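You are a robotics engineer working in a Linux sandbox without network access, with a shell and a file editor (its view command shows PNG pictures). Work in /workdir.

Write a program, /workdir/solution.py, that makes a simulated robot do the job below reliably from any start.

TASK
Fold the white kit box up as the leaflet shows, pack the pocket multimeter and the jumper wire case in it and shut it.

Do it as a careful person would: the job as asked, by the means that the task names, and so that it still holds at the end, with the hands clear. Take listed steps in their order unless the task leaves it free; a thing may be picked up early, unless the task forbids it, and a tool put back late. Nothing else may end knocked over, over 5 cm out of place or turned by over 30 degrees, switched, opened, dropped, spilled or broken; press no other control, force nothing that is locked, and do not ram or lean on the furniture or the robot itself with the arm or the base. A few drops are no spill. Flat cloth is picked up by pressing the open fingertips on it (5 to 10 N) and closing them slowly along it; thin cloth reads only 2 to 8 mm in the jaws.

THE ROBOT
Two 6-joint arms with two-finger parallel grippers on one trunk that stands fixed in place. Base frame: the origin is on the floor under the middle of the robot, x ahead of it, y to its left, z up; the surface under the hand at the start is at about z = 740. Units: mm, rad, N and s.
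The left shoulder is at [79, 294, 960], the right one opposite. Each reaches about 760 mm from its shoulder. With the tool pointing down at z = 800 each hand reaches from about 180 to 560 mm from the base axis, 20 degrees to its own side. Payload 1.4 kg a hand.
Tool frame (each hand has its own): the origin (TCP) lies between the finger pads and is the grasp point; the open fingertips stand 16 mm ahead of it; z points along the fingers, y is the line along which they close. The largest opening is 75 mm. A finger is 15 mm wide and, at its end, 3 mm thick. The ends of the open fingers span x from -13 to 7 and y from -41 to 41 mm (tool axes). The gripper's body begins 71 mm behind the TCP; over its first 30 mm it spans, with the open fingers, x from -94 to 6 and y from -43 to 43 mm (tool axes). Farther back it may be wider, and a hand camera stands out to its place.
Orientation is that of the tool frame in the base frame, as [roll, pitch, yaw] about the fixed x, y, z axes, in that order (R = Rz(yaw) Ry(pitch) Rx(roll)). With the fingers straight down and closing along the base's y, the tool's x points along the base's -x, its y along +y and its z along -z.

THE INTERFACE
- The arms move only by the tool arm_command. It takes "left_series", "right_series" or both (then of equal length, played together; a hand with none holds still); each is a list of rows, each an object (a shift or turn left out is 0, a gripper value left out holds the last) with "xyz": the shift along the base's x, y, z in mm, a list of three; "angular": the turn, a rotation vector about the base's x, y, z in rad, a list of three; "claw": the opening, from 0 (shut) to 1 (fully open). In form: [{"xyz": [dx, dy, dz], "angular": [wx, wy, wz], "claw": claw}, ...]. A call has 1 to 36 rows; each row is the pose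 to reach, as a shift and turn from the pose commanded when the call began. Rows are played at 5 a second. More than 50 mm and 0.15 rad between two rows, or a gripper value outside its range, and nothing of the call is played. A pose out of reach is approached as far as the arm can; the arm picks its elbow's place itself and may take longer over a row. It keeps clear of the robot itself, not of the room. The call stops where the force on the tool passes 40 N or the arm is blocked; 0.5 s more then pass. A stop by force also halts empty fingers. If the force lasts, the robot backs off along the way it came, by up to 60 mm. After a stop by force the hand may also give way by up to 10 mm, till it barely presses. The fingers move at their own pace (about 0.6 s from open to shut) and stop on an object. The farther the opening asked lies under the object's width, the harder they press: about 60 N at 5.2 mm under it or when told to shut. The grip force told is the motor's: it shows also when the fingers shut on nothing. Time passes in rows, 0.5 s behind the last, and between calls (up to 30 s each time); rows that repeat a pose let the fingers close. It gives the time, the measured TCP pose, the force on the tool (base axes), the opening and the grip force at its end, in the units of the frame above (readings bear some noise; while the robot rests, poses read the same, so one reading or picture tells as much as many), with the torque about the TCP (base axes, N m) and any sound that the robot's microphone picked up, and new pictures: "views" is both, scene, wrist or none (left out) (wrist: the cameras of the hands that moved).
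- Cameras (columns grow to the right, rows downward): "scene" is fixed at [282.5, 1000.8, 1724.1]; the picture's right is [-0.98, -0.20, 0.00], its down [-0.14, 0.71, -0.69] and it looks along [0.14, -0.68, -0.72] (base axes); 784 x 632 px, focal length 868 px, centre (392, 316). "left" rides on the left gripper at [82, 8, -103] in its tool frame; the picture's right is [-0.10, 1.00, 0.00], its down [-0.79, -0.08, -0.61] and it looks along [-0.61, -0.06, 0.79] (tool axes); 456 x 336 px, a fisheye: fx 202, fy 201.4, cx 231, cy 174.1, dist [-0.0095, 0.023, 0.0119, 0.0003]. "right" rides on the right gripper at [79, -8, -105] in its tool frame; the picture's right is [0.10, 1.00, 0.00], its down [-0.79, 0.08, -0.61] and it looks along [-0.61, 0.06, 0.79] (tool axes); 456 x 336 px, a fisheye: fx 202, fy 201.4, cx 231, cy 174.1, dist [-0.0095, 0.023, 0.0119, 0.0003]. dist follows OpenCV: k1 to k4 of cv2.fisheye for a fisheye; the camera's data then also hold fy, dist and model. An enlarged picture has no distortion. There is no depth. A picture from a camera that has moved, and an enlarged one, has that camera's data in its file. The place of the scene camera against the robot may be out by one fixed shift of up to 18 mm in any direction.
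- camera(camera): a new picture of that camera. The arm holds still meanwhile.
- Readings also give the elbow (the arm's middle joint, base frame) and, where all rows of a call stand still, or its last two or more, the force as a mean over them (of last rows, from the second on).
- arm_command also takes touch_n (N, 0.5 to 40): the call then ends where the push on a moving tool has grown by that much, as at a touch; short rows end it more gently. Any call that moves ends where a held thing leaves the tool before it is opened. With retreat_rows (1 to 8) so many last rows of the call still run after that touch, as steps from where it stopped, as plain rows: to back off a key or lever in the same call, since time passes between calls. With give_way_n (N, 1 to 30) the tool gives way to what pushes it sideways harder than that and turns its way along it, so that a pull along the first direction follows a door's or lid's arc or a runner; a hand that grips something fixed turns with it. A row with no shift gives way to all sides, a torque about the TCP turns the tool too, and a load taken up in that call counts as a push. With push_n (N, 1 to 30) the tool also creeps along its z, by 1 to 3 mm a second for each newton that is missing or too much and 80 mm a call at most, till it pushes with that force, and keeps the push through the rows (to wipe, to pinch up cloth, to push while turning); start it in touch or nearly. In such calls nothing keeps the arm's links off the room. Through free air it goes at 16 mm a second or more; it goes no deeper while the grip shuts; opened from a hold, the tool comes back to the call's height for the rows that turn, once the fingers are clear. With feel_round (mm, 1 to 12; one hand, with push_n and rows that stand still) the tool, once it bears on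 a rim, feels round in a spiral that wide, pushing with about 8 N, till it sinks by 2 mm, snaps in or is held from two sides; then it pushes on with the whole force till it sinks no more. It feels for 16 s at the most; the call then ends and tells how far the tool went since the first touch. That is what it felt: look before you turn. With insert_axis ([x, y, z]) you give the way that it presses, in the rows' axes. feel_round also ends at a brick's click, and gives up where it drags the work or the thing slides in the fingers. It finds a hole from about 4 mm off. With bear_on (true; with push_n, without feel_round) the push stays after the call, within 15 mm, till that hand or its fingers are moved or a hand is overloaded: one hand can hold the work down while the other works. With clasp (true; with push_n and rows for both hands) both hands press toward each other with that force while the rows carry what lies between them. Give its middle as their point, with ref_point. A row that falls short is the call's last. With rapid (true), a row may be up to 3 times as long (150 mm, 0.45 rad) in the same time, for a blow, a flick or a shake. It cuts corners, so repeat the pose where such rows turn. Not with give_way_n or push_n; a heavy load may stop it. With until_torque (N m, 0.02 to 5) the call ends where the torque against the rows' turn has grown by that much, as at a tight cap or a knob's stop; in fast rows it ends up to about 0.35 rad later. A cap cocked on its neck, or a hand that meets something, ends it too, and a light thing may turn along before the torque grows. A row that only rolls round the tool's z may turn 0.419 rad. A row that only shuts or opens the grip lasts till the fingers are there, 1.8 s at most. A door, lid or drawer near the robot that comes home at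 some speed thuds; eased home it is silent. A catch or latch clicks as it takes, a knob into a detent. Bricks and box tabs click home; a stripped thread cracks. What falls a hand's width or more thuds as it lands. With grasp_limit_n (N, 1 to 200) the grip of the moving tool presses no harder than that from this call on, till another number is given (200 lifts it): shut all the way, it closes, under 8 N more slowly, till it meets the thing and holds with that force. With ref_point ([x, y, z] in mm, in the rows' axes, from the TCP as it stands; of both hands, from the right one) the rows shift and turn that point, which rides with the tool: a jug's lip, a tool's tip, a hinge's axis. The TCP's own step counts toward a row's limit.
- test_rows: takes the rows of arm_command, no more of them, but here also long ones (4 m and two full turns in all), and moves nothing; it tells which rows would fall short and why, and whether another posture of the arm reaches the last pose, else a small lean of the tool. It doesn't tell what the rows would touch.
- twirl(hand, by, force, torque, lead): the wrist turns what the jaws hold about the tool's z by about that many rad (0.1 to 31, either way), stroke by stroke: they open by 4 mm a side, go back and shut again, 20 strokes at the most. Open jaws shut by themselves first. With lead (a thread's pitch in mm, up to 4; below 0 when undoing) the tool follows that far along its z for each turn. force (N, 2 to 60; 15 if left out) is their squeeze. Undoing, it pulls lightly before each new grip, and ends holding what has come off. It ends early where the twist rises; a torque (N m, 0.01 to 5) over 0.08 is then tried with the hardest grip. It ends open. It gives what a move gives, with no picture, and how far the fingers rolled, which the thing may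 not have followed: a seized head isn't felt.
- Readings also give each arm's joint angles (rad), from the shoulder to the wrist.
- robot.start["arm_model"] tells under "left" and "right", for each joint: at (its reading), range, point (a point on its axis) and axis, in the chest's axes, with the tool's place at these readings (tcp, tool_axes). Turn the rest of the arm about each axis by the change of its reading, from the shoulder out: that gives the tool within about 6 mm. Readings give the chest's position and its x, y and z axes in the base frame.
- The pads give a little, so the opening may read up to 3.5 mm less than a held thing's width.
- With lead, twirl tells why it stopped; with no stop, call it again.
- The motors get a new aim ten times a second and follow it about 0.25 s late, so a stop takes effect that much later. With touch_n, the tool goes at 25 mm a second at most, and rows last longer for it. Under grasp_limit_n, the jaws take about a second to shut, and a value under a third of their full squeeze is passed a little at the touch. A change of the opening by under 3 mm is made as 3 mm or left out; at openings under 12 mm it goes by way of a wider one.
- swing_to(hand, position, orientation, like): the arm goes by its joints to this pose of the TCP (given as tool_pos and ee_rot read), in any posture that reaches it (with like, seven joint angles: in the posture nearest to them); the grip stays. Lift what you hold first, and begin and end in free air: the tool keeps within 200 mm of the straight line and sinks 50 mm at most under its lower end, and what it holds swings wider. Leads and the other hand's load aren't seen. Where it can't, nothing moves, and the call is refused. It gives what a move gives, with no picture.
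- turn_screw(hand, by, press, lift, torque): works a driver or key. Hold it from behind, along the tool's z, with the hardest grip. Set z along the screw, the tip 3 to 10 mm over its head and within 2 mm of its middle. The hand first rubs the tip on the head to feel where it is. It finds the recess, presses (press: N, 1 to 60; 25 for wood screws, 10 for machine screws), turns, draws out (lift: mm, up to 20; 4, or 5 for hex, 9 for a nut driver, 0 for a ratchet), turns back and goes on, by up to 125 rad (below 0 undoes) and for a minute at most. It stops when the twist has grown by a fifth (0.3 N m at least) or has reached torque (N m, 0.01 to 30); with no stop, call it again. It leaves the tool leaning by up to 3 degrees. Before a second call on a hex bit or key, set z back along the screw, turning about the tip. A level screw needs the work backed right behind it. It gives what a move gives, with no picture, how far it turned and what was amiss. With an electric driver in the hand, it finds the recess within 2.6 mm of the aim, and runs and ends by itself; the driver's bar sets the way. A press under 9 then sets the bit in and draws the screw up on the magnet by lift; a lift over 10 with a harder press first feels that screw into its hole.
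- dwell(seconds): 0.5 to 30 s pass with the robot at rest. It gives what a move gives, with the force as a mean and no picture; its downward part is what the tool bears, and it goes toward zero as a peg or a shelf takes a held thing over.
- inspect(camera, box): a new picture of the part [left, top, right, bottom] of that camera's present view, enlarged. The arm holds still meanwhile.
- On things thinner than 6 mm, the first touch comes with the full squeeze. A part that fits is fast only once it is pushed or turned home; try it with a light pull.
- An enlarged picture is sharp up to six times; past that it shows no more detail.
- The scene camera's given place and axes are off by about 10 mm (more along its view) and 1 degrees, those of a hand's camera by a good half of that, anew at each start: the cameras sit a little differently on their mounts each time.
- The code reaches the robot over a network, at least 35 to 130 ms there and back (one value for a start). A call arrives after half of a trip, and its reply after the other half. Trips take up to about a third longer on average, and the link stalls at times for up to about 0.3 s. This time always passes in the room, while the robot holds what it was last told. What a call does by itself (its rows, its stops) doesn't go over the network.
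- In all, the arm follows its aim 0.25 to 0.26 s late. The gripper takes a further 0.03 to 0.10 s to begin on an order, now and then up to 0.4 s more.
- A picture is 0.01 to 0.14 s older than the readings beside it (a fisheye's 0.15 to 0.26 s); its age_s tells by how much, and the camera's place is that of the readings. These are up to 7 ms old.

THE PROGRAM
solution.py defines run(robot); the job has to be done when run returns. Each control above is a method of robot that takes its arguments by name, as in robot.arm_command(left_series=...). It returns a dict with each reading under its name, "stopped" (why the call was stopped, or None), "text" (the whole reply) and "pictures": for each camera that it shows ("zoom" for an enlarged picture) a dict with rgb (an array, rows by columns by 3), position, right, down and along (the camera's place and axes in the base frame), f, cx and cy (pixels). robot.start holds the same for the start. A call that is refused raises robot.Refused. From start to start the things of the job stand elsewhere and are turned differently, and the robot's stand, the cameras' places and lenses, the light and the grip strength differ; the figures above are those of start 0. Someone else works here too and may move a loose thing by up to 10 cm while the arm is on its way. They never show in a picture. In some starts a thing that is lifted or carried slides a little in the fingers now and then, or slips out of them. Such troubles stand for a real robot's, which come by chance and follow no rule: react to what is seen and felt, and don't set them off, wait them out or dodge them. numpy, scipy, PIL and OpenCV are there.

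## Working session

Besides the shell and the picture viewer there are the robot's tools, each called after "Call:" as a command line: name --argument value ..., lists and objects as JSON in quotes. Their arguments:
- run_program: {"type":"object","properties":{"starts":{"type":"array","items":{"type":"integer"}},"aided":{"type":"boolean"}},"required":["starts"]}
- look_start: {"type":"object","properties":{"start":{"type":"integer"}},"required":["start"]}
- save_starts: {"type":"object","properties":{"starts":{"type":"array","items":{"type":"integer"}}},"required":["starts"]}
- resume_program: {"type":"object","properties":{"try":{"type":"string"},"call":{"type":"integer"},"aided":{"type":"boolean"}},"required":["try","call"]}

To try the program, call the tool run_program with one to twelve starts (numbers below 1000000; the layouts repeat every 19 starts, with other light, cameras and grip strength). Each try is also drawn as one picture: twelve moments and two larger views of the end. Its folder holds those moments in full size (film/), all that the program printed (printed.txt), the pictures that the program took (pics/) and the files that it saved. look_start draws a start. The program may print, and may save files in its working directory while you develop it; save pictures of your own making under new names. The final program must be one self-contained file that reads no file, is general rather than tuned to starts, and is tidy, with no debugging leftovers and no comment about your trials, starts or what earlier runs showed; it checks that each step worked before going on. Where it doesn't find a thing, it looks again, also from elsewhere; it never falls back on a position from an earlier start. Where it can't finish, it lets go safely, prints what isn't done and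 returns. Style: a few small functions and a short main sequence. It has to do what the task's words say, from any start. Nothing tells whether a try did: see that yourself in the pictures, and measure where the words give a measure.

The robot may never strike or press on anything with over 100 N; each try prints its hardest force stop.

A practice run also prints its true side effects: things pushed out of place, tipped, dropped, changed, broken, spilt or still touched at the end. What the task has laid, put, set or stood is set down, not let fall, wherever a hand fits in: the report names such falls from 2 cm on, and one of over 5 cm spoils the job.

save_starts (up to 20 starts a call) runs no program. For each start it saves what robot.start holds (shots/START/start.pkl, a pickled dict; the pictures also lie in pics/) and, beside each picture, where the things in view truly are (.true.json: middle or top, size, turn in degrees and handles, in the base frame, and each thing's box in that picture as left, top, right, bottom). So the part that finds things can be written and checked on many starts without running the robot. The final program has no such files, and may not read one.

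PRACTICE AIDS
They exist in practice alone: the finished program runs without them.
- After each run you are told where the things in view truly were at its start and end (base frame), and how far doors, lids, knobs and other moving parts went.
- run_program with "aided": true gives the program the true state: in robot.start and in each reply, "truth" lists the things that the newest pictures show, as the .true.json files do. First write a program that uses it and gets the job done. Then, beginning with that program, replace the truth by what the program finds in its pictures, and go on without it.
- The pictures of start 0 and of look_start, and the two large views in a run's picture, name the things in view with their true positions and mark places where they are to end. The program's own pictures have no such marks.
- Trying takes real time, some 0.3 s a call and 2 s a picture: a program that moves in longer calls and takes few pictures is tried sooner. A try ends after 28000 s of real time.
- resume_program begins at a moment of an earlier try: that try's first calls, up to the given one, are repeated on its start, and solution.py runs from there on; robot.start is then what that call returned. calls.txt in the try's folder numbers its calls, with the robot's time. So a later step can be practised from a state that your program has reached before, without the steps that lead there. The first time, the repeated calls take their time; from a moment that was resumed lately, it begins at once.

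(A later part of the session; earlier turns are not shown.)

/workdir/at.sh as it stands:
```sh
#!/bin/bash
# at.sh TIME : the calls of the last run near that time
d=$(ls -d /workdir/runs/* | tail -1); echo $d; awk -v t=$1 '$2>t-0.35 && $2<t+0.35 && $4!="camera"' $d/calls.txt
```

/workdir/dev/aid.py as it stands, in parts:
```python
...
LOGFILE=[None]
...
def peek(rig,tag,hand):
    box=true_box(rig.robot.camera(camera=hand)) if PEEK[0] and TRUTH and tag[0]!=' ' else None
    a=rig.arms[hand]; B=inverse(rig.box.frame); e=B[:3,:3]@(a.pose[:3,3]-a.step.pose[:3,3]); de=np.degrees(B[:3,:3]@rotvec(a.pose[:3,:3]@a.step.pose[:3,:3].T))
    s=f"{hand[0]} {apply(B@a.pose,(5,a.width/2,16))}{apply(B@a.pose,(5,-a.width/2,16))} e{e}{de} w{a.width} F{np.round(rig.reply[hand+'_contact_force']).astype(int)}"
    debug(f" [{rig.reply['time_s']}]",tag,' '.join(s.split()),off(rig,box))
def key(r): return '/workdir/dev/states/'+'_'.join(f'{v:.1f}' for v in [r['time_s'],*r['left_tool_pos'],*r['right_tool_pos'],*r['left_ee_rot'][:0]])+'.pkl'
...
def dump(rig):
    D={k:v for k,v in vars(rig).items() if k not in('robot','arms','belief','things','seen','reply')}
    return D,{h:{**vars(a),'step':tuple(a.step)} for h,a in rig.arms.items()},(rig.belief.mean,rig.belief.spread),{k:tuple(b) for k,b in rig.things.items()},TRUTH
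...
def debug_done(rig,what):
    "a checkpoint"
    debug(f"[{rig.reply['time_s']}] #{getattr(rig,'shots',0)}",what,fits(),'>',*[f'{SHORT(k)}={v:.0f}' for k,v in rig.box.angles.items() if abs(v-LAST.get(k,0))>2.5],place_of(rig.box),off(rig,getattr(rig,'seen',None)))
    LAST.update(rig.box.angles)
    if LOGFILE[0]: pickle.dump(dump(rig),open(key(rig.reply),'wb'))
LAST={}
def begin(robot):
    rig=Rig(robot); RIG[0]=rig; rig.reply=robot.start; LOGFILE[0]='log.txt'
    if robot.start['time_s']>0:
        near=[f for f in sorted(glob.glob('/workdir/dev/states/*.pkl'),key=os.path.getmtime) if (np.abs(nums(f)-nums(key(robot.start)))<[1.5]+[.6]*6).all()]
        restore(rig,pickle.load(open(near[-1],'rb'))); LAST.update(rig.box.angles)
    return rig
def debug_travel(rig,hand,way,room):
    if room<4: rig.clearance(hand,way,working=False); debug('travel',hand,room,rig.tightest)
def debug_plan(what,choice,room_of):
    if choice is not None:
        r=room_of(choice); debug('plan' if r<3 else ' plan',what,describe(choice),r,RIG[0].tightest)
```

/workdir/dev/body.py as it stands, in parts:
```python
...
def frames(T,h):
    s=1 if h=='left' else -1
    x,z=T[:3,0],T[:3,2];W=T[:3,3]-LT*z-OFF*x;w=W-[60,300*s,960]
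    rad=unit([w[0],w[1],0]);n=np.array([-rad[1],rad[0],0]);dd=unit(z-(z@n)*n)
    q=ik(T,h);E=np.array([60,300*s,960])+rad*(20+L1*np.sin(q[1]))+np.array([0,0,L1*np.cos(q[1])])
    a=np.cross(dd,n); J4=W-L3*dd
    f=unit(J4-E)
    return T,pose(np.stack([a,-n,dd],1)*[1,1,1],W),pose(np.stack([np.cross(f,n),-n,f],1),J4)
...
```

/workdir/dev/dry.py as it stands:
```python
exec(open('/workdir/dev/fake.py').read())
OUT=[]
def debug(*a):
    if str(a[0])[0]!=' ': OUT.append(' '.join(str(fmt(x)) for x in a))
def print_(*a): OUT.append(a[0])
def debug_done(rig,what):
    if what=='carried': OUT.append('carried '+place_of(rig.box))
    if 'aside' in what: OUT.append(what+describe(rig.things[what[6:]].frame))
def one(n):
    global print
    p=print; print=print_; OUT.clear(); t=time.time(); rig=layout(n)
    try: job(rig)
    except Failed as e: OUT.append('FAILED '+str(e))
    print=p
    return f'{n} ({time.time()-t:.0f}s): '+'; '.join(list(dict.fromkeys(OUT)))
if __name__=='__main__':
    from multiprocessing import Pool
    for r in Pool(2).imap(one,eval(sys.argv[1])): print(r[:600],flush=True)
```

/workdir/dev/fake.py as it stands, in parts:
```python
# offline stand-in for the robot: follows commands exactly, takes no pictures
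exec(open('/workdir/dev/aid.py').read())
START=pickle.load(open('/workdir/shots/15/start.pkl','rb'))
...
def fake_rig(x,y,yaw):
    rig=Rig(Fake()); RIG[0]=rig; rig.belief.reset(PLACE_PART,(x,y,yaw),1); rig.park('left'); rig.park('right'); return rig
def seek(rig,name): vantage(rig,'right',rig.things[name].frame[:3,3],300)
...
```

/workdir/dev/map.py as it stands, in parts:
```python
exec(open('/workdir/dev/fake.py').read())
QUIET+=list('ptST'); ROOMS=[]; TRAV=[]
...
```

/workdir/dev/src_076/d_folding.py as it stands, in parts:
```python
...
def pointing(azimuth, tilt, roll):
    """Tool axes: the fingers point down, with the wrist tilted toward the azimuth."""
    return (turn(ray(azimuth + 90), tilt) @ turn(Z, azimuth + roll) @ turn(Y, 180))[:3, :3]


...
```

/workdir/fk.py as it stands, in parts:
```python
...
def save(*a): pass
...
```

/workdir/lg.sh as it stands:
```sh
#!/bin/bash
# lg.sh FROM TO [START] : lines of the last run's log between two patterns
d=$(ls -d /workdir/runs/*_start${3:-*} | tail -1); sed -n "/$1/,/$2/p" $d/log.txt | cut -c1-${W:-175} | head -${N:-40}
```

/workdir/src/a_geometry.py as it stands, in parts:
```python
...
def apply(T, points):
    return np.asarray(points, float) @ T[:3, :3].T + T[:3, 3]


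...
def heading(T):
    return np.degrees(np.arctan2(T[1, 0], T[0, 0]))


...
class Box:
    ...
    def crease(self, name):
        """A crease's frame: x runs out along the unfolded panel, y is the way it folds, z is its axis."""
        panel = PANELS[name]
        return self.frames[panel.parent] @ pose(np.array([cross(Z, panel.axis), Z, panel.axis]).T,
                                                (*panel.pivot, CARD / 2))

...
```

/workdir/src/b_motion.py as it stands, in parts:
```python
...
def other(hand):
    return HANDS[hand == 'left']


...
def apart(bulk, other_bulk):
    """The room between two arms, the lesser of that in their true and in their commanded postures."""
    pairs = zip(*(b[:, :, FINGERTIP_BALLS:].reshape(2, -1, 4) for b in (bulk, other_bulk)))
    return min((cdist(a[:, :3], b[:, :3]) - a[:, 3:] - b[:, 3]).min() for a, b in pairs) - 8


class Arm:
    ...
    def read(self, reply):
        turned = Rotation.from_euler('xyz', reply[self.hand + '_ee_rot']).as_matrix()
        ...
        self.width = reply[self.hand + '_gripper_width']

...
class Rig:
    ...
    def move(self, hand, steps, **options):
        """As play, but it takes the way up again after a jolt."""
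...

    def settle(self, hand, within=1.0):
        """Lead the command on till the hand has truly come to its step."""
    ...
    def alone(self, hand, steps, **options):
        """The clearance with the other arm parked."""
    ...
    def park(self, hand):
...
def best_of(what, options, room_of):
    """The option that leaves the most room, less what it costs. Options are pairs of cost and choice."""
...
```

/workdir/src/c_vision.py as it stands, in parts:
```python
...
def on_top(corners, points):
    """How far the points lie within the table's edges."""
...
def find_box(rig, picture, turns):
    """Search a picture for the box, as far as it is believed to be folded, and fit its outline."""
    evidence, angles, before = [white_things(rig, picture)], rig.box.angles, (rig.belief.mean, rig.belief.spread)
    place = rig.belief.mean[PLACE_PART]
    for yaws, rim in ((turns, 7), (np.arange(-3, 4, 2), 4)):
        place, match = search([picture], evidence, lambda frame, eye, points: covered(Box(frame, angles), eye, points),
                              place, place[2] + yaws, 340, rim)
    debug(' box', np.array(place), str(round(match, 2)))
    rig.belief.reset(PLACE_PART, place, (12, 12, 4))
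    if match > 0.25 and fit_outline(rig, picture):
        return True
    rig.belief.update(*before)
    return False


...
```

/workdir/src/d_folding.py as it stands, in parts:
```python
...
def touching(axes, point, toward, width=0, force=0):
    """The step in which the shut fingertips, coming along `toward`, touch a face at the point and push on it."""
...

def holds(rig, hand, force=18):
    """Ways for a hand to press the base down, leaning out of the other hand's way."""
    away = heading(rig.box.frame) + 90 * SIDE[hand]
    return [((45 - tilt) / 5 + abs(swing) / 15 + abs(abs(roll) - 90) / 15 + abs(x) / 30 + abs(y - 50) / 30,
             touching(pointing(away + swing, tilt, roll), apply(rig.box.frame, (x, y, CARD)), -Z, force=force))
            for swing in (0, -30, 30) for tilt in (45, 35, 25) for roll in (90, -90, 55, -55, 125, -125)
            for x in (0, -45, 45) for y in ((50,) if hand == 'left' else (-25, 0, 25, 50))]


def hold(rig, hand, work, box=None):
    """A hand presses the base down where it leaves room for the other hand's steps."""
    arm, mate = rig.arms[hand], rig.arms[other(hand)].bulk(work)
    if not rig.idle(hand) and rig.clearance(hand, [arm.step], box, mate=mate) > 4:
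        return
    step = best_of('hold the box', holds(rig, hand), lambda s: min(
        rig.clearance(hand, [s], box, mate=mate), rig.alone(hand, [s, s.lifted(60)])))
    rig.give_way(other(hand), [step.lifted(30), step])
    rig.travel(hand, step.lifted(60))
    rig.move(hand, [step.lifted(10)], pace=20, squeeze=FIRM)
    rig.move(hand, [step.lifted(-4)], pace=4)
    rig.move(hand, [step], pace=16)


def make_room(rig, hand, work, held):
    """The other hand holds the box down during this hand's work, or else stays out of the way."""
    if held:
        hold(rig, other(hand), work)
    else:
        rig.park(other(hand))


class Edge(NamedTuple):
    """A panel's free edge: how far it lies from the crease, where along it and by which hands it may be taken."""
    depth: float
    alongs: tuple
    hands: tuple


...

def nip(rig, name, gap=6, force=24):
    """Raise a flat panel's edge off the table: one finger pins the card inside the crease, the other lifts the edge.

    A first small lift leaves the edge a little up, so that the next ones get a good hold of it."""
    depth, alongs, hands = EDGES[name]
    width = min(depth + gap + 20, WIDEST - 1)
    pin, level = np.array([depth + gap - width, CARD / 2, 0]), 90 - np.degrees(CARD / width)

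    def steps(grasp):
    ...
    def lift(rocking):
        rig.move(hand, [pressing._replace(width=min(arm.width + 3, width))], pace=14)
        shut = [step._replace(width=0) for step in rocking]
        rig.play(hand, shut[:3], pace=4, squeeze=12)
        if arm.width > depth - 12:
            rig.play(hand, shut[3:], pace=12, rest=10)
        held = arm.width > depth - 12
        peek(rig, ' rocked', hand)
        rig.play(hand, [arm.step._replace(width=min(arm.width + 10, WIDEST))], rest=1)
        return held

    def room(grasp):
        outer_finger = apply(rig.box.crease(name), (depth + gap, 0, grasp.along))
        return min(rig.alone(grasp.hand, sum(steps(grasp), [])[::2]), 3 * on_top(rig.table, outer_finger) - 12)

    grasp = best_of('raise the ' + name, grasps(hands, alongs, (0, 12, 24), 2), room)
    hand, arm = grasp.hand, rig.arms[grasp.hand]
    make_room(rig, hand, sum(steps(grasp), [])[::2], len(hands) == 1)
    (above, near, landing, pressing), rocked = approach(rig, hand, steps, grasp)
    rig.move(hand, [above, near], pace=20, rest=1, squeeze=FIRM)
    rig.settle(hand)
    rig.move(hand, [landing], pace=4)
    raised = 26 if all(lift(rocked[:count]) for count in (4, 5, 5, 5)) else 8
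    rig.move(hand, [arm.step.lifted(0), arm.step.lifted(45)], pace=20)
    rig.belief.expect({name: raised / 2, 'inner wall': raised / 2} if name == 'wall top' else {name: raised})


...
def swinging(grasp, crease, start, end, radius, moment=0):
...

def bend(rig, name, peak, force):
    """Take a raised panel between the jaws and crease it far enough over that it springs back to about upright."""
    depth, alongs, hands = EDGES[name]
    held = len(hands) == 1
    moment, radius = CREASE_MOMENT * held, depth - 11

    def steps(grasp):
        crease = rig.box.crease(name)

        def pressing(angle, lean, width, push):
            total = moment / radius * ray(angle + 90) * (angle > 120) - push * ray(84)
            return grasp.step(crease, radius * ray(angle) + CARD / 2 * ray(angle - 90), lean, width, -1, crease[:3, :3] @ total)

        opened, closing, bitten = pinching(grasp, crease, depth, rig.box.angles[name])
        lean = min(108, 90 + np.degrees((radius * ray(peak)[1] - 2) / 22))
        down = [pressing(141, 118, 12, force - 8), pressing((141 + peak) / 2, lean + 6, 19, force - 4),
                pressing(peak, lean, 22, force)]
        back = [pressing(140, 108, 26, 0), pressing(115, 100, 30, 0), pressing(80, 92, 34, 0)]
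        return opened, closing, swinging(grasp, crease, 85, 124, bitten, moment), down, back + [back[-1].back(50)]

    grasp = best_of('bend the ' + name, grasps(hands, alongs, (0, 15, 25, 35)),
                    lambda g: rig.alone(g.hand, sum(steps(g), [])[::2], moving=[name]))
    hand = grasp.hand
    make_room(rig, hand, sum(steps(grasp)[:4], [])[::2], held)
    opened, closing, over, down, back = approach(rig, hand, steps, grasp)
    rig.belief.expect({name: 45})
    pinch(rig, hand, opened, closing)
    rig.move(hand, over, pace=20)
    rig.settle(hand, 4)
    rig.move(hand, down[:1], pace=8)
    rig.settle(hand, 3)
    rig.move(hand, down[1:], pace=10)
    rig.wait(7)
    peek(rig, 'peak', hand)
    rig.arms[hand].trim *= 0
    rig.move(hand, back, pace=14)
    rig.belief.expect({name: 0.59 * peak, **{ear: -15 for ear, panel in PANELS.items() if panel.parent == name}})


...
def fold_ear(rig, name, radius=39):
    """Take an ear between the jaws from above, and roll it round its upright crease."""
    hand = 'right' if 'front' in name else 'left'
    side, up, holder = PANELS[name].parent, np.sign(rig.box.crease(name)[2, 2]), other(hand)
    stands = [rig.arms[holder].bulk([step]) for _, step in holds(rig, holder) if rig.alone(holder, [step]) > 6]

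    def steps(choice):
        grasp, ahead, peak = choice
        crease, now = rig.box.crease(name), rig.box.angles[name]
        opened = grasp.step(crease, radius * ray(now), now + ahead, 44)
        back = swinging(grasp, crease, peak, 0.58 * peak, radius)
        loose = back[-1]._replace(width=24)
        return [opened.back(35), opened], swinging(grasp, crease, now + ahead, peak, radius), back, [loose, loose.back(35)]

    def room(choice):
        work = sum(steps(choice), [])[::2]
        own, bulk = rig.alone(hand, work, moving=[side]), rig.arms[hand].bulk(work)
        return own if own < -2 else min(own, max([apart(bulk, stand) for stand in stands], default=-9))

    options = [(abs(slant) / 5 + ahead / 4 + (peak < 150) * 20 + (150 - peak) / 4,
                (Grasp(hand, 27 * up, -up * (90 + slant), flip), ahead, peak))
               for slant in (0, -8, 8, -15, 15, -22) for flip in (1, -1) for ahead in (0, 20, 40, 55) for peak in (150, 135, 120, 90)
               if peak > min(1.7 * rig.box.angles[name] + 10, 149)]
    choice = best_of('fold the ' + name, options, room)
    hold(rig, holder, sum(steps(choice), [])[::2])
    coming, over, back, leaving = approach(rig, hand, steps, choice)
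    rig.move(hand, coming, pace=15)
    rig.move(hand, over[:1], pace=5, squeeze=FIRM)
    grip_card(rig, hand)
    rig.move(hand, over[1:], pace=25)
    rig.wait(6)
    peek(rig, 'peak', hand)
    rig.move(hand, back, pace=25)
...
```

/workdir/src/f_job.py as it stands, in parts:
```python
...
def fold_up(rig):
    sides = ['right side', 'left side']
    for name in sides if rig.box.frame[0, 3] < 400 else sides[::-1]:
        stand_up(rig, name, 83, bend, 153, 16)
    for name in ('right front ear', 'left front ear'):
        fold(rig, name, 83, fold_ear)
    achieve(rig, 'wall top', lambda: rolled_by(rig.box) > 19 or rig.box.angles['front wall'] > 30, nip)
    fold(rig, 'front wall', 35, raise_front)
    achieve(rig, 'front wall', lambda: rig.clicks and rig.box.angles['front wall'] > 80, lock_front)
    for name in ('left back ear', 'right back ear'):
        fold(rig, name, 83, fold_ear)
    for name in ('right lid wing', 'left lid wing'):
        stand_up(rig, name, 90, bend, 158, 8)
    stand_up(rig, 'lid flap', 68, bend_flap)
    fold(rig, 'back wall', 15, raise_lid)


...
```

```bash
cd /workdir && python - <<'E'
import re
p='src/d_folding.py'; s=open(p).read()
old=s[s.index('def holds(rig'):s.index('def hold(rig')]
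new='''HOLDING_PLACES = {'left': [('base', 50), ('back wall', 108), ('lid', 165)],
                  'right': [*(('base', y) for y in (50, 25, 0, -25, -60)), ('front wall', -108), ('inner wall', -158)]}


def holds(rig, hand, force=18):
    """Ways for a hand to press the box down where it lies flat, leaning out of the other hand's way."""
    away = heading(rig.box.frame) + 90 * SIDE[hand]
    places = [(abs(x) / 30 + abs(y - 50) / 30, apply(rig.box.frames[panel], (x, y, CARD)))
              for panel, y in HOLDING_PLACES[hand] for x in (0, -45, 45)]
    return [(cost + (45 - tilt) / 5 + abs(swing) / 15 + abs(abs(roll) - 90) / 15,
             touching(pointing(away + swing, tilt, roll), place, -Z, force=force))
            for cost, place in places if place[2] < TABLE + CARD + 1.5 and on_top(rig.table, place) > 10
            for swing in (0, -30, 30) for tilt in (45, 35, 25) for roll in (90, -90, 55, -55, 125, -125)]


def room_while_held(rig, hands, moving):
    """A function that tells the room that a hand has for its steps, with the other one holding the box."""
    stands = {other(hand): [rig.arms[hand].bulk([step]) for _, step in holds(rig, hand) if rig.alone(hand, [step]) > 6]
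              for hand in map(other, hands)}

    def room(hand, steps):
        own, bulk, between = rig.alone(hand, steps, moving=moving), rig.arms[hand].bulk(steps), -9
        for stand in stands[hand] if own > -2 else ():
            between = max(between, apart(bulk, stand))
            if between > min(own, 20):
                break
        return own if own < -2 else min(own, between)

    return room


'''
s=s.replace(old,new)
s=s.replace('''    held = len(hands) == 1
    moment, radius = CREASE_MOMENT * held, depth - 11
''','''    room = room_while_held(rig, hands, [name])
''')
s=s.replace('def bend(rig, name, peak, force):','def bend(rig, name, peak, force, radius=27):')
s=s.replace("total = moment / radius * ray(angle + 90)","total = CREASE_MOMENT / radius * ray(angle + 90)")
s=s.replace('''pressing(141, 118, 12, force - 8), pressing((141 + peak) / 2, lean + 6, 19, force - 4),''','''pressing(141, 118, 12, force / 3), pressing((141 + peak) / 2, lean + 6, 19, force * 2 / 3),''')
s=s.replace("swinging(grasp, crease, 85, 124, bitten, moment), down","swinging(grasp, crease, 85, 124, bitten, CREASE_MOMENT), down")
s=s.replace('''                    lambda g: rig.alone(g.hand, sum(steps(g), [])[::2], moving=[name]))
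    hand = grasp.hand
    make_room(rig, hand, sum(steps(grasp)[:4], [])[::2], held)
''','''                    lambda g: room(g.hand, sum(steps(g), [])[::2]))
    hand = grasp.hand
    hold(rig, other(hand), sum(steps(grasp), [])[::2])
''')
s=s.replace('''    side, up, holder = PANELS[name].parent, np.sign(rig.box.crease(name)[2, 2]), other(hand)
    stands = [rig.arms[holder].bulk([step]) for _, step in holds(rig, holder) if rig.alone(holder, [step]) > 6]
''','''    up, room = np.sign(rig.box.crease(name)[2, 2]), room_while_held(rig, [hand], [PANELS[name].parent])
''')
old=s[s.index("    def room(choice):\n        work = sum(steps(choice), [])[::2]"):s.index("    options = [(abs(slant) / 5")]
s=s.replace(old,'')
s=s.replace('''    choice = best_of('fold the ' + name, options, room)
    hold(rig, holder, sum(steps(choice), [])[::2])''','''    choice = best_of('fold the ' + name, options, lambda c: room(hand, sum(steps(c), [])[::2]))
    hold(rig, other(hand), sum(steps(choice), [])[::2])''')
old=s[s.index('def make_room'):s.index('class Edge')]
s=s.replace(old,'')
s=s.replace('''    make_room(rig, hand, sum(steps(grasp), [])[::2], len(hands) == 1)
''','''    if len(hands) == 1:
        hold(rig, other(hand), sum(steps(grasp), [])[::2])
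    else:
        rig.park(other(hand))
''')
s=s.replace('def nip(rig, name, gap=6, force=24)','def nip(rig, name, gap=6, force=20)').replace('pace=4, squeeze=12)','pace=4, squeeze=10)')
open(p,'w').write(s)
p='src/f_job.py'; s=open(p).read()
s=s.replace('bend, 153, 16','bend, 153, 25')
open(p,'w').write(s)
p='src/c_vision.py'; s=open(p).read()
s=s.replace('match > 0.25 and','match > 0.15 and')
open(p,'w').write(s)
p='dev/fake.py'; s=open(p).read()
s=s.replace('{12:45','{10:45')
s=s.replace("rig.park('left'); rig.park('right'); return rig","rig.table=np.array([(100,-500),(800,-500),(800,700),(100,700)],float); rig.park('left'); rig.park('right'); return rig")
open(p,'w').write(s)
p='dev/map.py'; s=open(p).read()
s=s.replace('153,16','153,25')
open(p,'w').write(s)
E
time OMP_NUM_THREADS=1 python dev/dry.py "[*range(10),15]"
```

```text
0 (28s): aside jumper wire case@380,-260,-45; aside pocket multimeter@280,-220,135; carried 382,55,-2.0; plan prop the inner wall 45 -0.2 arm
1 (26s): carried 377,55,0.0
2 (27s): aside jumper wire case@380,-260,0; carried 382,55,-2.0; plan prop the inner wall 45 -0.2 arm
3 (10s): plan bend the left side left 40 35 -1 -14.3 strain; Trying again, as no room to bend the left side.; FAILED the left side is not in its place
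4 (19s): carried 397,55,-10.0; plan bend the right side right 40 -25 1 -18.0 strain; Trying again, as no room to bend the right side.; FAILED the right side is not in its place
5 (29s): aside jumper wire case@340,-260,-45; carried 382,55,-2.0; plan prop the inner wall 45 -0.2 arm
6 (27s): aside jumper wire case@380,-260,0; carried 382,55,-2.0; plan prop the inner wall 45 -0.2 arm
7 (26s): carried 382,55,-2.0; plan prop the inner wall 45 -0.2 arm
8 (28s): aside jumper wire case@380,-260,0; aside pocket multimeter@280,-260,0; carried 382,55,-2.0; plan prop the inner wall 45 -0.2 arm
9 (19s): carried 382,55,-2.0; plan bend the right side left 0 15 -1 -14.1 strain; Trying again, as no room to bend the right side.; FAILED the right side is not in its place
15 (20s): carried 382,55,-2.0; plan bend the right side left 0 15 -1 -14.1 strain; Trying again, as no room to bend the right side.; FAILED the right side is not in its place
real	2m12.886s
user	4m18.215s
sys	0m0.092s
```

```bash
cd /workdir && python - <<'E'
p='src/d_folding.py'; s=open(p).read()
s=s.replace('def bend(rig, name, peak, force, radius=27):','def bend(rig, name, peak, force):')
s=s.replace("    room = room_while_held(rig, hands, [name])\n","    radius, room = depth - 11, room_while_held(rig, hands, [name])\n")
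open(p,'w').write(s)
E
sed -i 's/bend, 153, 25/bend, 153, 17/' src/f_job.py; sed -i 's/153,25/153,17/g' dev/map.py
time OMP_NUM_THREADS=1 python dev/dry.py "[3,4,9,15]"
```

```text
3 (28s): aside jumper wire case@500,-220,135; aside pocket multimeter@360,-220,0; carried 402,55,-10.0; carried 382,55,-2.0
4 (31s): carried 397,55,-10.0; carried 382,55,-2.0; plan carry the jumper wire case @340,64,178 -1 -55 25 -21.2 table; plan carry the jumper wire case @360,-260,180 -1 -55 25 -13.1 joints; Trying again, as no room to carry the jumper wire case.; FAILED the jumper wire case is not in its place
9 (28s): carried 382,55,-2.0; plan prop the inner wall 45 -0.2 arm
15 (29s): carried 382,55,-2.0; plan prop the inner wall 45 -0.2 arm
real	1m0.587s
user	1m55.980s
sys	0m0.086s
```

```bash
cd /workdir && ./at.sh 50.5
```

```text
/workdir/runs/077_start15
31 50.5 s dwell
```

Call:
resume_program --try "077_start15" --call 31 --aided true

```text
start 15: the program crashed; ended at 427 s after 195 calls; force stops 0; side effects: none; picture: runs/078_start15/film.png
truly, at the start (base frame, mm): white kit box middle [408.0, 105.0, 741.0], turned 5.0 degrees; pocket multimeter middle [339.0, -268.0, 751.0], turned -165.0 degrees; white kit box inside top [408.0, 107.0, 743.0], turned 5.0 degrees; jumper wire case middle [467.0, -211.0, 749.0], turned 131.0 degrees; white kit box inner wall middle [421.0, -53.0, 741.0], turned to 0.0 degrees (shut 90.0, open 0.0); white kit box wall top middle [419.0, -26.0, 741.0], turned to -0.0 degrees (shut 90.0, open 0.0); white kit box left front ear middle [297.0, -12.0, 741.0], turned to -0.0 degrees (shut 90.0, open 0.0); white kit box lid flap middle [383.0, 405.0, 741.0], turned to 0.0 degrees (shut 90.0, open 0.0); white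 kit box front wall middle [417.0, 0.0, 741.0], turned to -0.0 degrees (shut 90.0, open 0.0); white kit box left lid wing middle [281.0, 304.0, 741.0], turned to 0.0 degrees (shut 90.0, open 0.0); white kit box lid middle [391.0, 310.0, 741.0], turned to 0.0 degrees (shut 90.0, open 0.0); white kit box right front ear middle [537.0, 8.0, 741.0], turned to -0.0 degrees (shut 90.0, open 0.0); white kit box left back ear middle [280.0, 200.0, 741.0], turned to 0.0 degrees (shut 90.0, open 0.0); white kit box left side middle [288.0, 95.0, 741.0], turned to 0.0 degrees (shut 90.0, open 0.0); white kit box right lid wing middle [501.0, 322.0, 741.0], turned to 0.0 degrees (shut 90.0, open 0.0); white kit box back wall middle [399.0, 210.0, 741.0], turned to -0.0 degrees (shut 90.0, open 0.0)
truly, at the end (base frame, mm): white kit box middle [366.0, 49.0, 741.0], turned 0.0 degrees; pocket multimeter middle [339.0, -268.0, 751.0], turned -165.0 degrees; white kit box inside top [366.0, 51.0, 743.0], turned 0.0 degrees; jumper wire case middle [467.0, -211.0, 749.0], turned 131.0 degrees; white kit box left back ear middle [266.0, 154.0, 765.0], turned to -4.8 degrees (shut 90.0, open 0.0); white kit box left side middle [268.0, 50.0, 765.0], turned to 85.5 degrees (shut 90.0, open 0.0); white kit box back wall middle [367.0, 155.0, 742.0], turned to 0.1 degrees (shut 90.0, open 0.0); white kit box right side middle [470.0, 49.0, 764.0], turned to 72.5 degrees (shut 90.0, open 0.0); white kit box right back ear middle [472.0, 153.0, 763.0], turned to -4.1 degrees (shut 90.0, open 0.0); white kit box lid middle [367.0, 255.0, 742.0], turned to -0.1 degrees (shut 90.0, open 0.0); white kit box left front ear middle [265.0, -57.0, 765.0], turned to -4.5 degrees (shut 90.0,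 open 0.0); white kit box front wall middle [366.0, -56.0, 742.0], turned to 0.0 degrees (shut 90.0, open 0.0); white kit box left lid wing middle [257.0, 258.0, 742.0], turned to 0.0 degrees (shut 90.0, open 0.0); white kit box right front ear middle [471.0, -59.0, 764.0], turned to -2.4 degrees (shut 90.0, open 0.0); white kit box wall top middle [366.0, -83.0, 742.0], turned to 0.3 degrees (shut 90.0, open 0.0); white kit box right lid wing middle [477.0, 257.0, 742.0], turned to 0.0 degrees (shut 90.0, open 0.0)
truly, parts that move: white kit box inner wall turns from 90 (shut) to 0 (open) degrees: 0 at the start, 0 to 0 on the way, -0 at the end; white kit box wall top turns from 90 (shut) to 0 (open) degrees: -0 at the start, -0 to 0.3 on the way, 0.3 at the end; white kit box left front ear turns from 90 (shut) to 0 (open) degrees: -0 at the start, -17.7 to -0 on the way, -4.5 at the end; white kit box lid flap turns from 90 (shut) to 0 (open) degrees: 0 at the start, 0 to 0 on the way, 0 at the end; white kit box front wall turns from 90 (shut) to 0 (open) degrees: -0 at the start, -0 to 0.6 on the way, 0 at the end; white kit box left lid wing turns from 90 (shut) to 0 (open) degrees: 0 at the start, 0 to 0 on the way, 0 at the end; white kit box lid turns from 90 (shut) to 0 (open) degrees: 0 at the start, -0.2 to 0.1 on the way, -0.1 at the end; white kit box right front ear turns from 90 (shut) to 0 (open) degrees: -0 at the start, -3.6 to 3.4 on the way, -2.4 at the end
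ip left side 155/163s1 156/163s1 > ls=23 407,107,4.5 | d2,-2,0.5 
[166.8] #14 bend left side 143/147s2 143/147s1 > ls=87 lfe=-4 lbe=-5 406,106,4.4 | d3,-1,0.5 
[190.7] #16 carried 156/164s2 155/164s1 > 384,59,-1.0 | d6,2,0.5 
[247.7] #18 nip right side 153/160s1 153/160s1 > rs=21 385,60,-1.0 | d3,1,0.4 
STOP stopped in row 13 (left hand): the arm was blocked (hand on something outside); the commanded pose is now the measured one []
STOP stopped in row 15 (left hand): the arm was blocked (hand on something outside); the commanded pose is now the measured one []
STOP stopped in row 13 (left hand): the arm was blocked (hand on something outside); the commanded pose is now the measured one []
Trying again, as the left hand is held up.
[316.8] #20 bend right side 21/171s4 104/117s5 104/115s1 > rs=82 356,48,9.8 | d7,-3,0.3 rbe=-4
[339.7] #22 carried 88/154s4 90/109s1 92/109s1 > 355,50,-0.5 | d6,1,0.7 rbe=-4
Trying again, as the jaws missed the card.
[382.3] #24 bend right side 144/153s4 149/158s1 > rs=72 360,49,-0.4 | d8,-0,0.5 rbe=-4
Trying again, as the jaws missed the card.
[400.0] #26 bend right side 112/136s2 114/131s1 > ls=84 359,49,-0.8 | d8,0,0.6 ls=79 rbe=-4
Trying again, as the jaws missed the card.
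[413.8] #28 bend right side 130/141s2 134/144s1 > 360,50,-0.8 | d7,0,0.6 rbe=-4
Trying again, as the jaws missed the card.
[426.9] #30 bend right side 138/148s1 140/149s0 > 360,49,-0.8 | d6,1,0.6 rbe=-4
Traceback (most recent call last):
  File "solution.py", line 3, in run
    job(begin(robot))
    ~~~^^^^^^^^^^^^^^
  File "/workdir/src/f_job.py", line 137, in job
    fold_up(rig)
    ~~~~~~~^^^^^
  File "/workdir/src/f_job.py", line 119, in fold_up
    stand_up(rig, name, 83, bend, 153, 17)
    ~~~~~~~~^^^^^^^^^^^^^^^^^^^^^^^^^^^^^^
  File "/workdir/src/f_job.py", line 113, in stand_up
    fold(rig, name, least, action, *arguments)
    ~~~~^^^^^^^^^^^^^^^^^^^^^^^^^^^^^^^^^^^^^^
  File "/workdir/src/f_job.py", line 108, in fold
    achieve(rig, name, lambda: rig.box.angles[name] > least, action, *arguments)
    ~~~~~~~^^^^^^^^^^^^^^^^^^^^^^^^^^^^^^^^^^^^^^^^^^^^^^^^^^^^^^^^^^^^^^^^^^^^^
  File "/workdir/src/f_job.py", line 104, in achieve
    raise Failed(f'the {name} is not in its place')
<run_path>.Failed: the right side is not in its place
```

```bash
cd /workdir && N=70 W=230 ./lg.sh 'plan raise the left' 'xxxx' 15; ls runs/078_start15 runs/078_start15/film | head -100 | tr '\n' ' '
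```

```text
 plan raise the left side left 0 0 1 43.0 stand
 look 11 120/121s1 406,105,4.2  | d2,-0,0.5 
 [71.5]  rocked l [-79.4 5.6 -1.9][-141.7 6.1 11. ] e[-2.9 -0.7 -4.9][ 0. 0.1 -0.5] w63.7 F[-1 -1 20] 
 [81.8]  rocked l [-82.8 5.4 -1.1][-136.8 5.8 19.8] e[-4.4 -0.9 -4.5][-0.2 0.5 -0.4] w57.9 F[-1 -1 20] 
 [93.0]  rocked l [-86.2 5.6 -1.3][-135.3 6. 18.3] e[-5.2 -0.7 -5.4][-0.3 1. -0.3] w52.8 F[ 0 -1 20] 
 [104.1]  rocked l [-90.5 5.6 -1.2][-133.7 5.9 16.2] e[-6.5 -0.7 -6.4][-0.4 1.3 -0.1] w46.6 F[-3 0 19] 
 plan look z[0.02,-0.26,-0.97]x[-0.07,0.96,-0.26] 52.3 joints
[109.9] #12 nip left side 155/163s1 156/163s1 > ls=23 407,107,4.5 | d2,-2,0.5 
 plan bend the left side left 0 -15 1 22.3 strain
 plan hold the box z[-0.04,0.57,-0.82]x[-1.0,-0.08,-0.0] 26.9 strain
 look 13 111/116s0 406,107,4.4 ls=23 | d3,-2,0.6 
 [140.8]  pinched l [-98.3 1. 33.2][-100.7 1. 33. ] e[ 0. 1. -0.2][0.2 0.4 0.1] w2.4 F[1 0 2] 
 [160.7] peak l [-47.9 1.5 9.5][-68.2 1.5 16.1] e[-3.2 1.4 -3. ][ 0.5 0.2 -0.2] w21.4 F[-3 0 12] | d3,-2,0.5 ls=144 lfe=-18 lbe=-18
 plan look z[0.02,-0.26,-0.97]x[-0.07,0.96,-0.26] 52.5 joints
[166.8] #14 bend left side 143/147s2 143/147s1 > ls=87 lfe=-4 lbe=-5 406,106,4.4 | d3,-1,0.5 
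 plan move the box left side left 0 0 1 55.2 stand
 look 15 130/137s1 405,106,4.3 ls=87 lfe=-4 lbe=-5 | d4,-1,0.6 
 plan look z[-0.0,-0.0,-1.0]x[0.03,1.0,-0.0] 20.0 joints
[190.7] #16 carried 156/164s2 155/164s1 > 384,59,-1.0 | d6,2,0.5 
 plan raise the right side left -40 0 -1 32.2 joints
 look 17 91/97s1 386,60,-0.8 ls=87 lfe=-4 lbe=-5 | d4,0,0.1 
 [208.7]  rocked l [138.6 44.4 7.1][80.3 44.5 -4.3] e[ 1.9 -1.8 -7.9][-0.9 0.6 -0.3] w59.4 F[ 2 0 20] 
 [219.0]  rocked l [133.7 44. 14.8][82.8 44.5 -3.9] e[ 3.1 -2.1 -8.3][-0.3 0.5 -0.6] w54.2 F[ 3 0 19] 
 [230.2]  rocked l [132.7 44.1 13.5][85.2 44.5 -4.1] e[ 3.8 -2. -9. ][-0.4 0.4 -0.6] w50.7 F[ 2 0 19] 
 [241.4]  rocked l [131. 44.2 12.3][88.9 44.5 -3.9] e[ 4.5 -1.9 -9.6][-0.7 -0.4 -0.6] w45.1 F[ 1 -1 18] 
 plan look z[-0.0,-0.26,-0.97]x[0.01,0.97,-0.26] 51.7 joints
[247.7] #18 nip right side 153/160s1 153/160s1 > rs=21 385,60,-1.0 | d3,1,0.4 
 plan bend the right side left -40 15 -1 17.9 strain
 plan hold the box z[0.01,0.57,-0.82]x[-1.0,0.02,-0.0] 28.1 strain
 look 19 85/94s1 386,61,-1.0 rs=21 ls=86 lfe=-4 lbe=-5 | d3,-1,0.3 
 [282.2]  pinched l [99.1 39. 27.8][97. 39. 28.1] e[-1.3 -0.9 -6. ][-0.5 0.6 0.3] w2.1 F[2 0 0] 
STOP stopped in row 13 (left hand): the arm was blocked (hand on something outside); the commanded pose is now the measured one []
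STOP stopped in row 15 (left hand): the arm was blocked (hand on something outside); the commanded pose is now the measured one []
STOP stopped in row 13 (left hand): the arm was blocked (hand on something outside); the commanded pose is now the measured one []
 plan look z[-0.0,-0.26,-0.97]x[0.02,0.97,-0.26] 51.2 joints
 box [339.  40.  10.] 0.31
[316.8] #20 bend right side 21/171s4 104/117s5 104/115s1 > rs=82 356,48,9.8 | d7,-3,0.3 rbe=-4
 plan move the box left side left 0 0 1 34.3 stand
 look 21 116/119s1 354,48,9.7 rs=83 ls=87 lfe=-4 lbe=-5 | d8,-3,0.4 rbe=-4
 plan look z[-0.0,-0.0,-1.0]x[0.03,1.0,-0.0] 18.7 joints
 box [357.  52.  -1.] 0.4
[339.7] #22 carried 88/154s4 90/109s1 92/109s1 > 355,50,-0.5 | d6,1,0.7 rbe=-4
 plan bend the right side left -40 0 -1 29.3 joints
 plan hold the box z[0.0,0.57,-0.82]x[-1.0,0.01,-0.0] 27.2 strain
 look 23 50/65s1 355,50,-0.2 rs=83 ls=87 lfe=-4 lbe=-5 | d5,1,0.4 rbe=-4
 plan look z[-0.0,-0.26,-0.97]x[0.0,0.97,-0.26] 58.1 joints
[382.3] #24 bend right side 144/153s4 149/158s1 > rs=72 360,49,-0.4 | d8,-0,0.5 rbe=-4
 plan move the box left side left 0 0 1 36.1 stand
 look 25 106/114s1 360,50,-0.5 rs=73 ls=86 lfe=-4 lbe=-5 | d8,-1,0.6 rbe=-4
 plan look z[-0.0,-0.26,-0.97]x[0.01,0.97,-0.26] 57.1 joints
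[400.0] #26 bend right side 112/136s2 114/131s1 > ls=84 359,49,-0.8 | d8,0,0.6 ls=79 rbe=-4
 plan move the box left side left 0 0 1 26.1 stand
 look 27 107/115s2 356,52,-0.8 rs=72 ls=82 lfe=-4 lbe=-5 | d10,-2,0.6 ls=79 rbe=-4
 plan look z[-0.0,-0.26,-0.97]x[0.01,0.97,-0.26] 57.7 joints
[413.8] #28 bend right side 130/141s2 134/144s1 > 360,50,-0.8 | d7,0,0.6 rbe=-4
 plan move the box left side left 0 0 1 30.1 stand
 look 29 97/109s1 359,50,-0.7 rs=73 ls=85 lfe=-4 lbe=-5 | d7,-1,0.5 rbe=-4
 plan look z[-0.0,-0.26,-0.97]x[0.01,0.97,-0.26] 57.0 joints
[426.9] #30 bend right side 138/148s1 140/149s0 > 360,49,-0.8 | d6,1,0.6 rbe=-4
runs/078_start15: calls.txt film film.png fit011.jpg fit012.jpg fit013.jpg fit014.jpg fit015.jpg fit016.jpg fit017.jpg fit018.jpg fit019.jpg fit020.jpg fit021.jpg fit022.jpg fit023.jpg fit024.jpg fit025.jpg fit026.jpg fit027.jpg fit028.jpg fit029.jpg fit030.jpg log.txt pics printed.txt shot011.pkl shot012.pkl shot013.pkl shot014.pkl shot015.pkl shot016.pkl shot017.pkl shot018.pkl shot019.pkl shot020.pkl shot021.pkl shot022.pkl shot023.pkl shot024.pkl shot025.pkl shot026.pkl shot027.pkl shot028.pkl shot029.pkl shot030.pkl solution.py  runs/078_start15/film: 00_0s.png 01_22s.png 02_45s.png 03_72s.png 04_94s.png 05_122s.png 06_153s.png 07_187s.png 08_234s.png 09_291s.png 10_352s.png 11_427s.png 
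```

View /workdir/runs/078_start15/film.png

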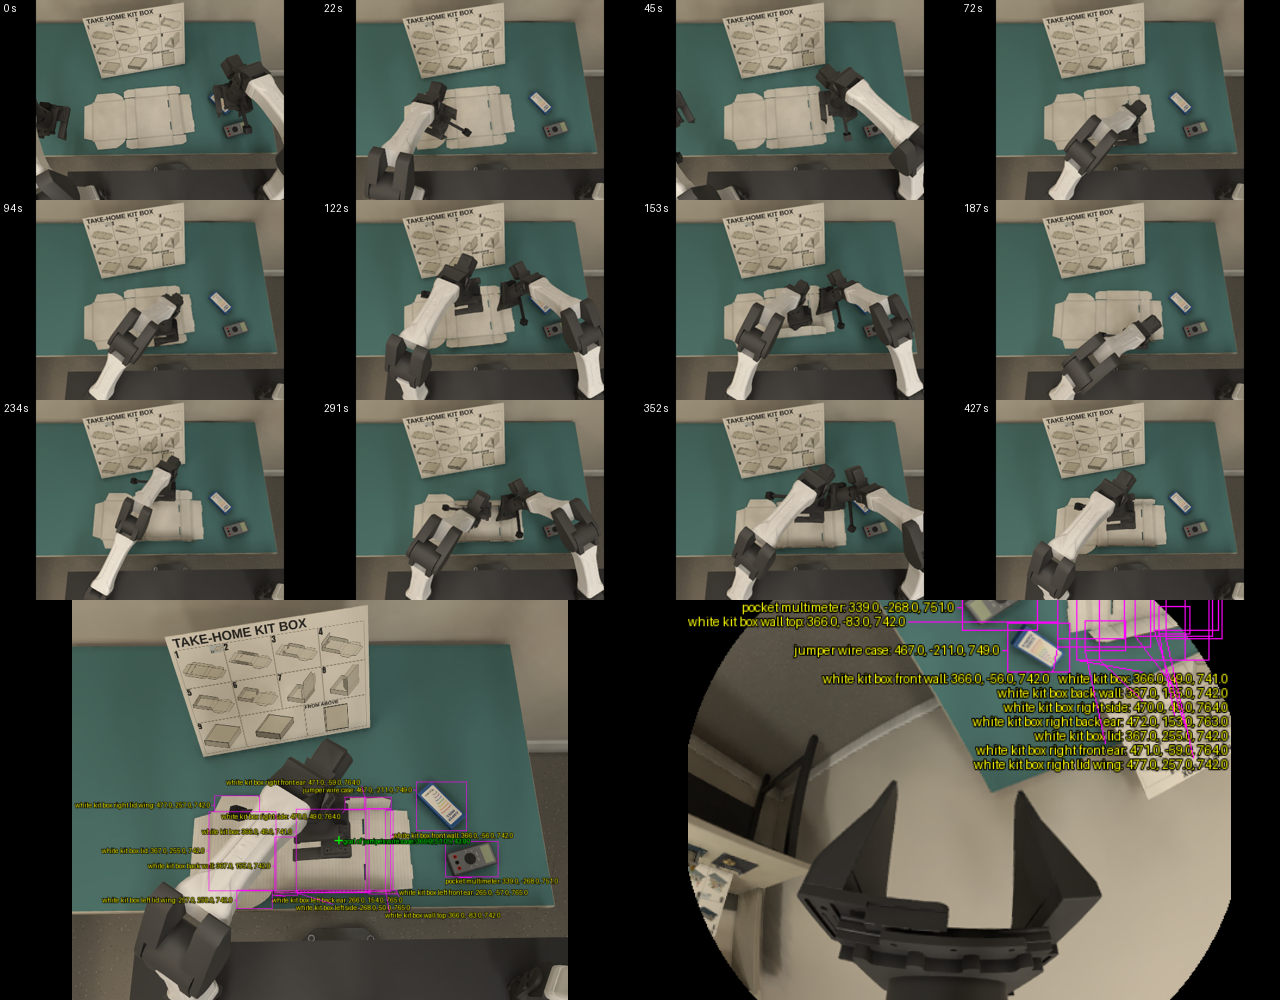

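```bash
cd /workdir && python - <<'E'
from PIL import Image
a=Image.open('runs/078_start15/film/09_291s.png'); print(a.size)
a.crop((250,220,650,560)).resize((1000,850),Image.LANCZOS).save('m.png')
E
awk '$2>278 && $2<312' runs/078_start15/calls.txt
```

```text
(640, 400)
142 281.1 s arm_command
143 282.2 s arm_command
144 285.6 s arm_command
145 286.6 s arm_command
146 287.6 s arm_command
147 288.6 s arm_command
148 291.5 s arm_command
149 292.4 s arm_command
150 293.4 s arm_command
151 294.4 s arm_command
152 298.1 s arm_command
153 302.2 s arm_command
154 305.8 s arm_command
155 307.6 s arm_command
156 309.4 s arm_command
```

View /workdir/m.png

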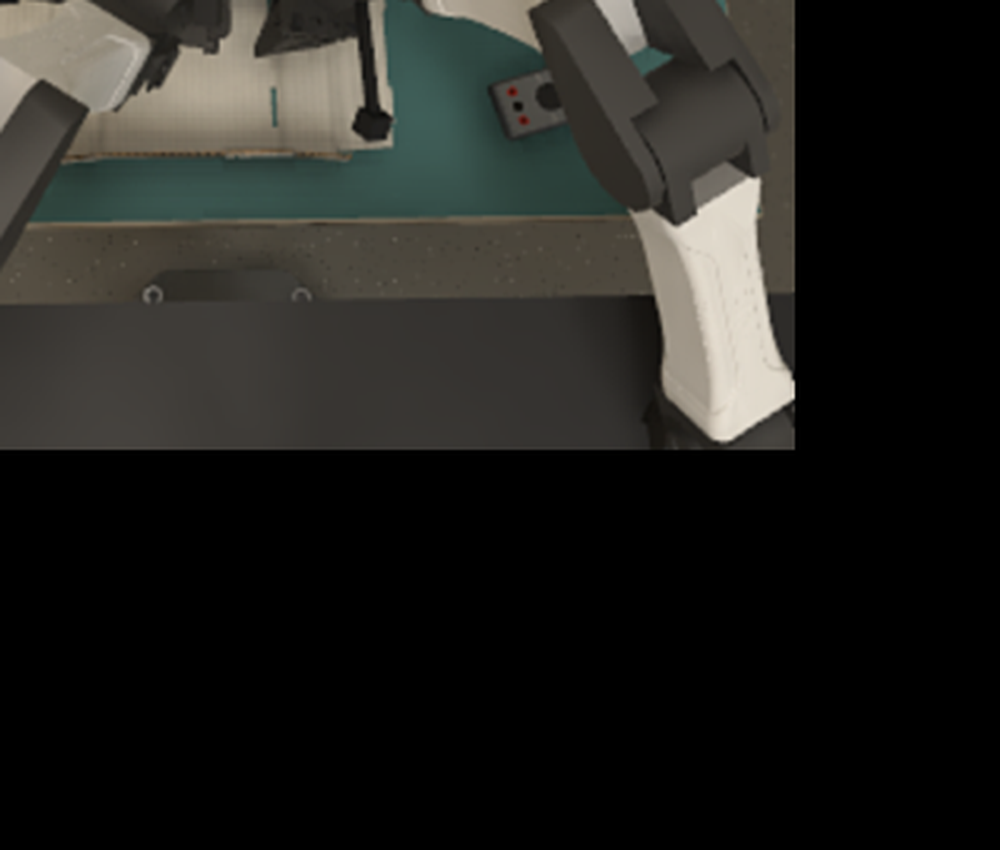

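```bash
cd /workdir && python - <<'E'
p='src/d_folding.py'; s=open(p).read()
s=s.replace('''    rig.move(hand, over, pace=20)
    rig.settle(hand, 4)
    rig.move(hand, down[:1], pace=8)
    rig.settle(hand, 3)
''','''    rig.move(hand, over, pace=20)
    peek(rig, 'over', hand)
    rig.settle(hand, 4)
    peek(rig, 'settled', hand)
    rig.move(hand, down[:1], pace=8)
    peek(rig, 'in', hand)
    rig.settle(hand, 3)
    peek(rig, 'settled', hand)
''')
open(p,'w').write(s)
p='dev/aid.py'; s=open(p).read()
s=s.replace('''w{a.width} F{np.round(rig.reply[hand+'_contact_force']).astype(int)}"''','''w{a.width} F{np.round(rig.reply[hand+'_contact_force']).astype(int)} t{np.round(np.degrees(a.trim)).astype(int) if a.trim.any() else ''}"''')
s=s.replace('''    if LOGFILE[0]: pickle.dump(dump(rig),open(key(rig.reply),'wb'))
''','''    if LOGFILE[0]: pickle.dump(dump(rig),open(key(rig.reply),'wb'))
    if LOGFILE[0] and STOP and STOP[0] in what:
        STOP[1]-=1
        if STOP[1]<=0: raise Enough
class Enough(Exception): pass
STOP=[]
def go(robot,stop=None,count=1,f=None):
    if stop: STOP[:]=[stop,count]
    try: (f or job)(begin(robot))
    except Enough: pass
    except Failed as e: print('FAILED',e)
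''')
open(p,'w').write(s)
E
cat > solution.py <<'E'
exec(open('/workdir/dev/aid.py').read())
def run(robot):
    go(robot,'bend')
E
./at.sh 247.7
```

```text
/workdir/runs/078_start15
126 247.7 s dwell
```

Call:
resume_program --try "078_start15" --call 126 --aided true

```text
start 15: the program ran to its end; ended at 316 s after 38 calls; force stops 0; side effects: none; picture: runs/079_start15/film.png
truly, at the start (base frame, mm): white kit box middle [408.0, 105.0, 741.0], turned 5.0 degrees; pocket multimeter middle [339.0, -268.0, 751.0], turned -165.0 degrees; white kit box inside top [408.0, 107.0, 743.0], turned 5.0 degrees; jumper wire case middle [467.0, -211.0, 749.0], turned 131.0 degrees; white kit box inner wall middle [421.0, -53.0, 741.0], turned to 0.0 degrees (shut 90.0, open 0.0); white kit box wall top middle [419.0, -26.0, 741.0], turned to -0.0 degrees (shut 90.0, open 0.0); white kit box left front ear middle [297.0, -12.0, 741.0], turned to -0.0 degrees (shut 90.0, open 0.0); white kit box lid flap middle [383.0, 405.0, 741.0], turned to 0.0 degrees (shut 90.0, open 0.0); white kit box front wall middle [417.0, 0.0, 741.0], turned to -0.0 degrees (shut 90.0, open 0.0); white kit box left lid wing middle [281.0, 304.0, 741.0], turned to 0.0 degrees (shut 90.0, open 0.0); white kit box lid middle [391.0, 310.0, 741.0], turned to 0.0 degrees (shut 90.0, open 0.0); white kit box right front ear middle [537.0, 8.0, 741.0], turned to -0.0 degrees (shut 90.0, open 0.0); white kit box left back ear middle [280.0, 200.0, 741.0], turned to 0.0 degrees (shut 90.0, open 0.0); white kit box left side middle [288.0, 95.0, 741.0], turned to 0.0 degrees (shut 90.0, open 0.0); white kit box right lid wing middle [501.0, 322.0, 741.0], turned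 to 0.0 degrees (shut 90.0, open 0.0); white kit box back wall middle [399.0, 210.0, 741.0], turned to -0.0 degrees (shut 90.0, open 0.0)
truly, at the end (base frame, mm): white kit box middle [371.0, 51.0, 742.0], turned 7.0 degrees; pocket multimeter middle [339.0, -268.0, 751.0], turned -165.0 degrees; white kit box inside top [371.0, 52.0, 743.0], turned 7.0 degrees; jumper wire case middle [467.0, -211.0, 749.0], turned 131.0 degrees; white kit box right side middle [470.0, 63.0, 765.0], turned to 82.8 degrees (shut 90.0, open 0.0); white kit box right front ear middle [485.0, -43.0, 765.0], turned to -3.9 degrees (shut 90.0, open 0.0); white kit box front wall middle [384.0, -54.0, 742.0], turned to 0.3 degrees (shut 90.0, open 0.0); white kit box wall top middle [387.0, -80.0, 742.0], turned to 0.3 degrees (shut 90.0, open 0.0); white kit box left side middle [273.0, 39.0, 765.0], turned to 85.1 degrees (shut 90.0, open 0.0); white kit box right back ear middle [459.0, 167.0, 765.0], turned to -5.8 degrees (shut 90.0, open 0.0); white kit box inner wall middle [390.0, -107.0, 742.0], turned to -0.0 degrees (shut 90.0, open 0.0); white kit box back wall middle [358.0, 155.0, 742.0], turned to -0.1 degrees (shut 90.0, open 0.0); white kit box left front ear middle [284.0, -68.0, 765.0], turned to -4.5 degrees (shut 90.0, open 0.0); white kit box left back ear middle [258.0, 142.0, 765.0], turned to -4.8 degrees (shut 90.0, open 0.0); white kit box lid middle [346.0, 254.0, 741.0], turned to 0.1 degrees (shut 90.0, open 0.0); white kit box right lid wing middle [455.0, 271.0, 742.0], turned to 0.0 degrees (shut 90.0, open 0.0)
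truly, parts that move: white kit box inner wall turns from 90 (shut) to 0 (open) degrees: 0 at the start, 0 to 0 on the way, -0 at the end; white kit box wall top turns from 90 (shut) to 0 (open) degrees: -0 at the start, -0 to 0.3 on the way, 0.3 at the end; white kit box left front ear turns from 90 (shut) to 0 (open) degrees: -0 at the start, -17.7 to -0 on the way, -4.5 at the end; white kit box lid flap turns from 90 (shut) to 0 (open) degrees: 0 at the start, 0 to 0 on the way, 0 at the end; white kit box front wall turns from 90 (shut) to 0 (open) degrees: -0 at the start, -0 to 0.4 on the way, 0.3 at the end; white kit box left lid wing turns from 90 (shut) to 0 (open) degrees: 0 at the start, 0 to 0 on the way, 0 at the end; white kit box lid turns from 90 (shut) to 0 (open) degrees: 0 at the start, -0.2 to 0.1 on the way, 0.1 at the end; white kit box right front ear turns from 90 (shut) to 0 (open) degrees: -0 at the start, -3.9 to 1.3 on the way, -3.9 at the end
STOP stopped in row 13 (left hand): the arm was blocked (hand on something outside); the commanded pose is now the measured one []
STOP stopped in row 14 (left hand): the arm was blocked (hand on something outside); the commanded pose is now the measured one []
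STOP stopped in row 13 (left hand): the arm was blocked (hand on something outside); the commanded pose is now the measured one []
Trying again, as the left hand is held up.
[315.6] #20 bend right side 122/166s10 129/142s5 129/143s1 > rs=82 365,53,6.9 | d5,-3,0.1 rfe=-4 rbe=-6
```

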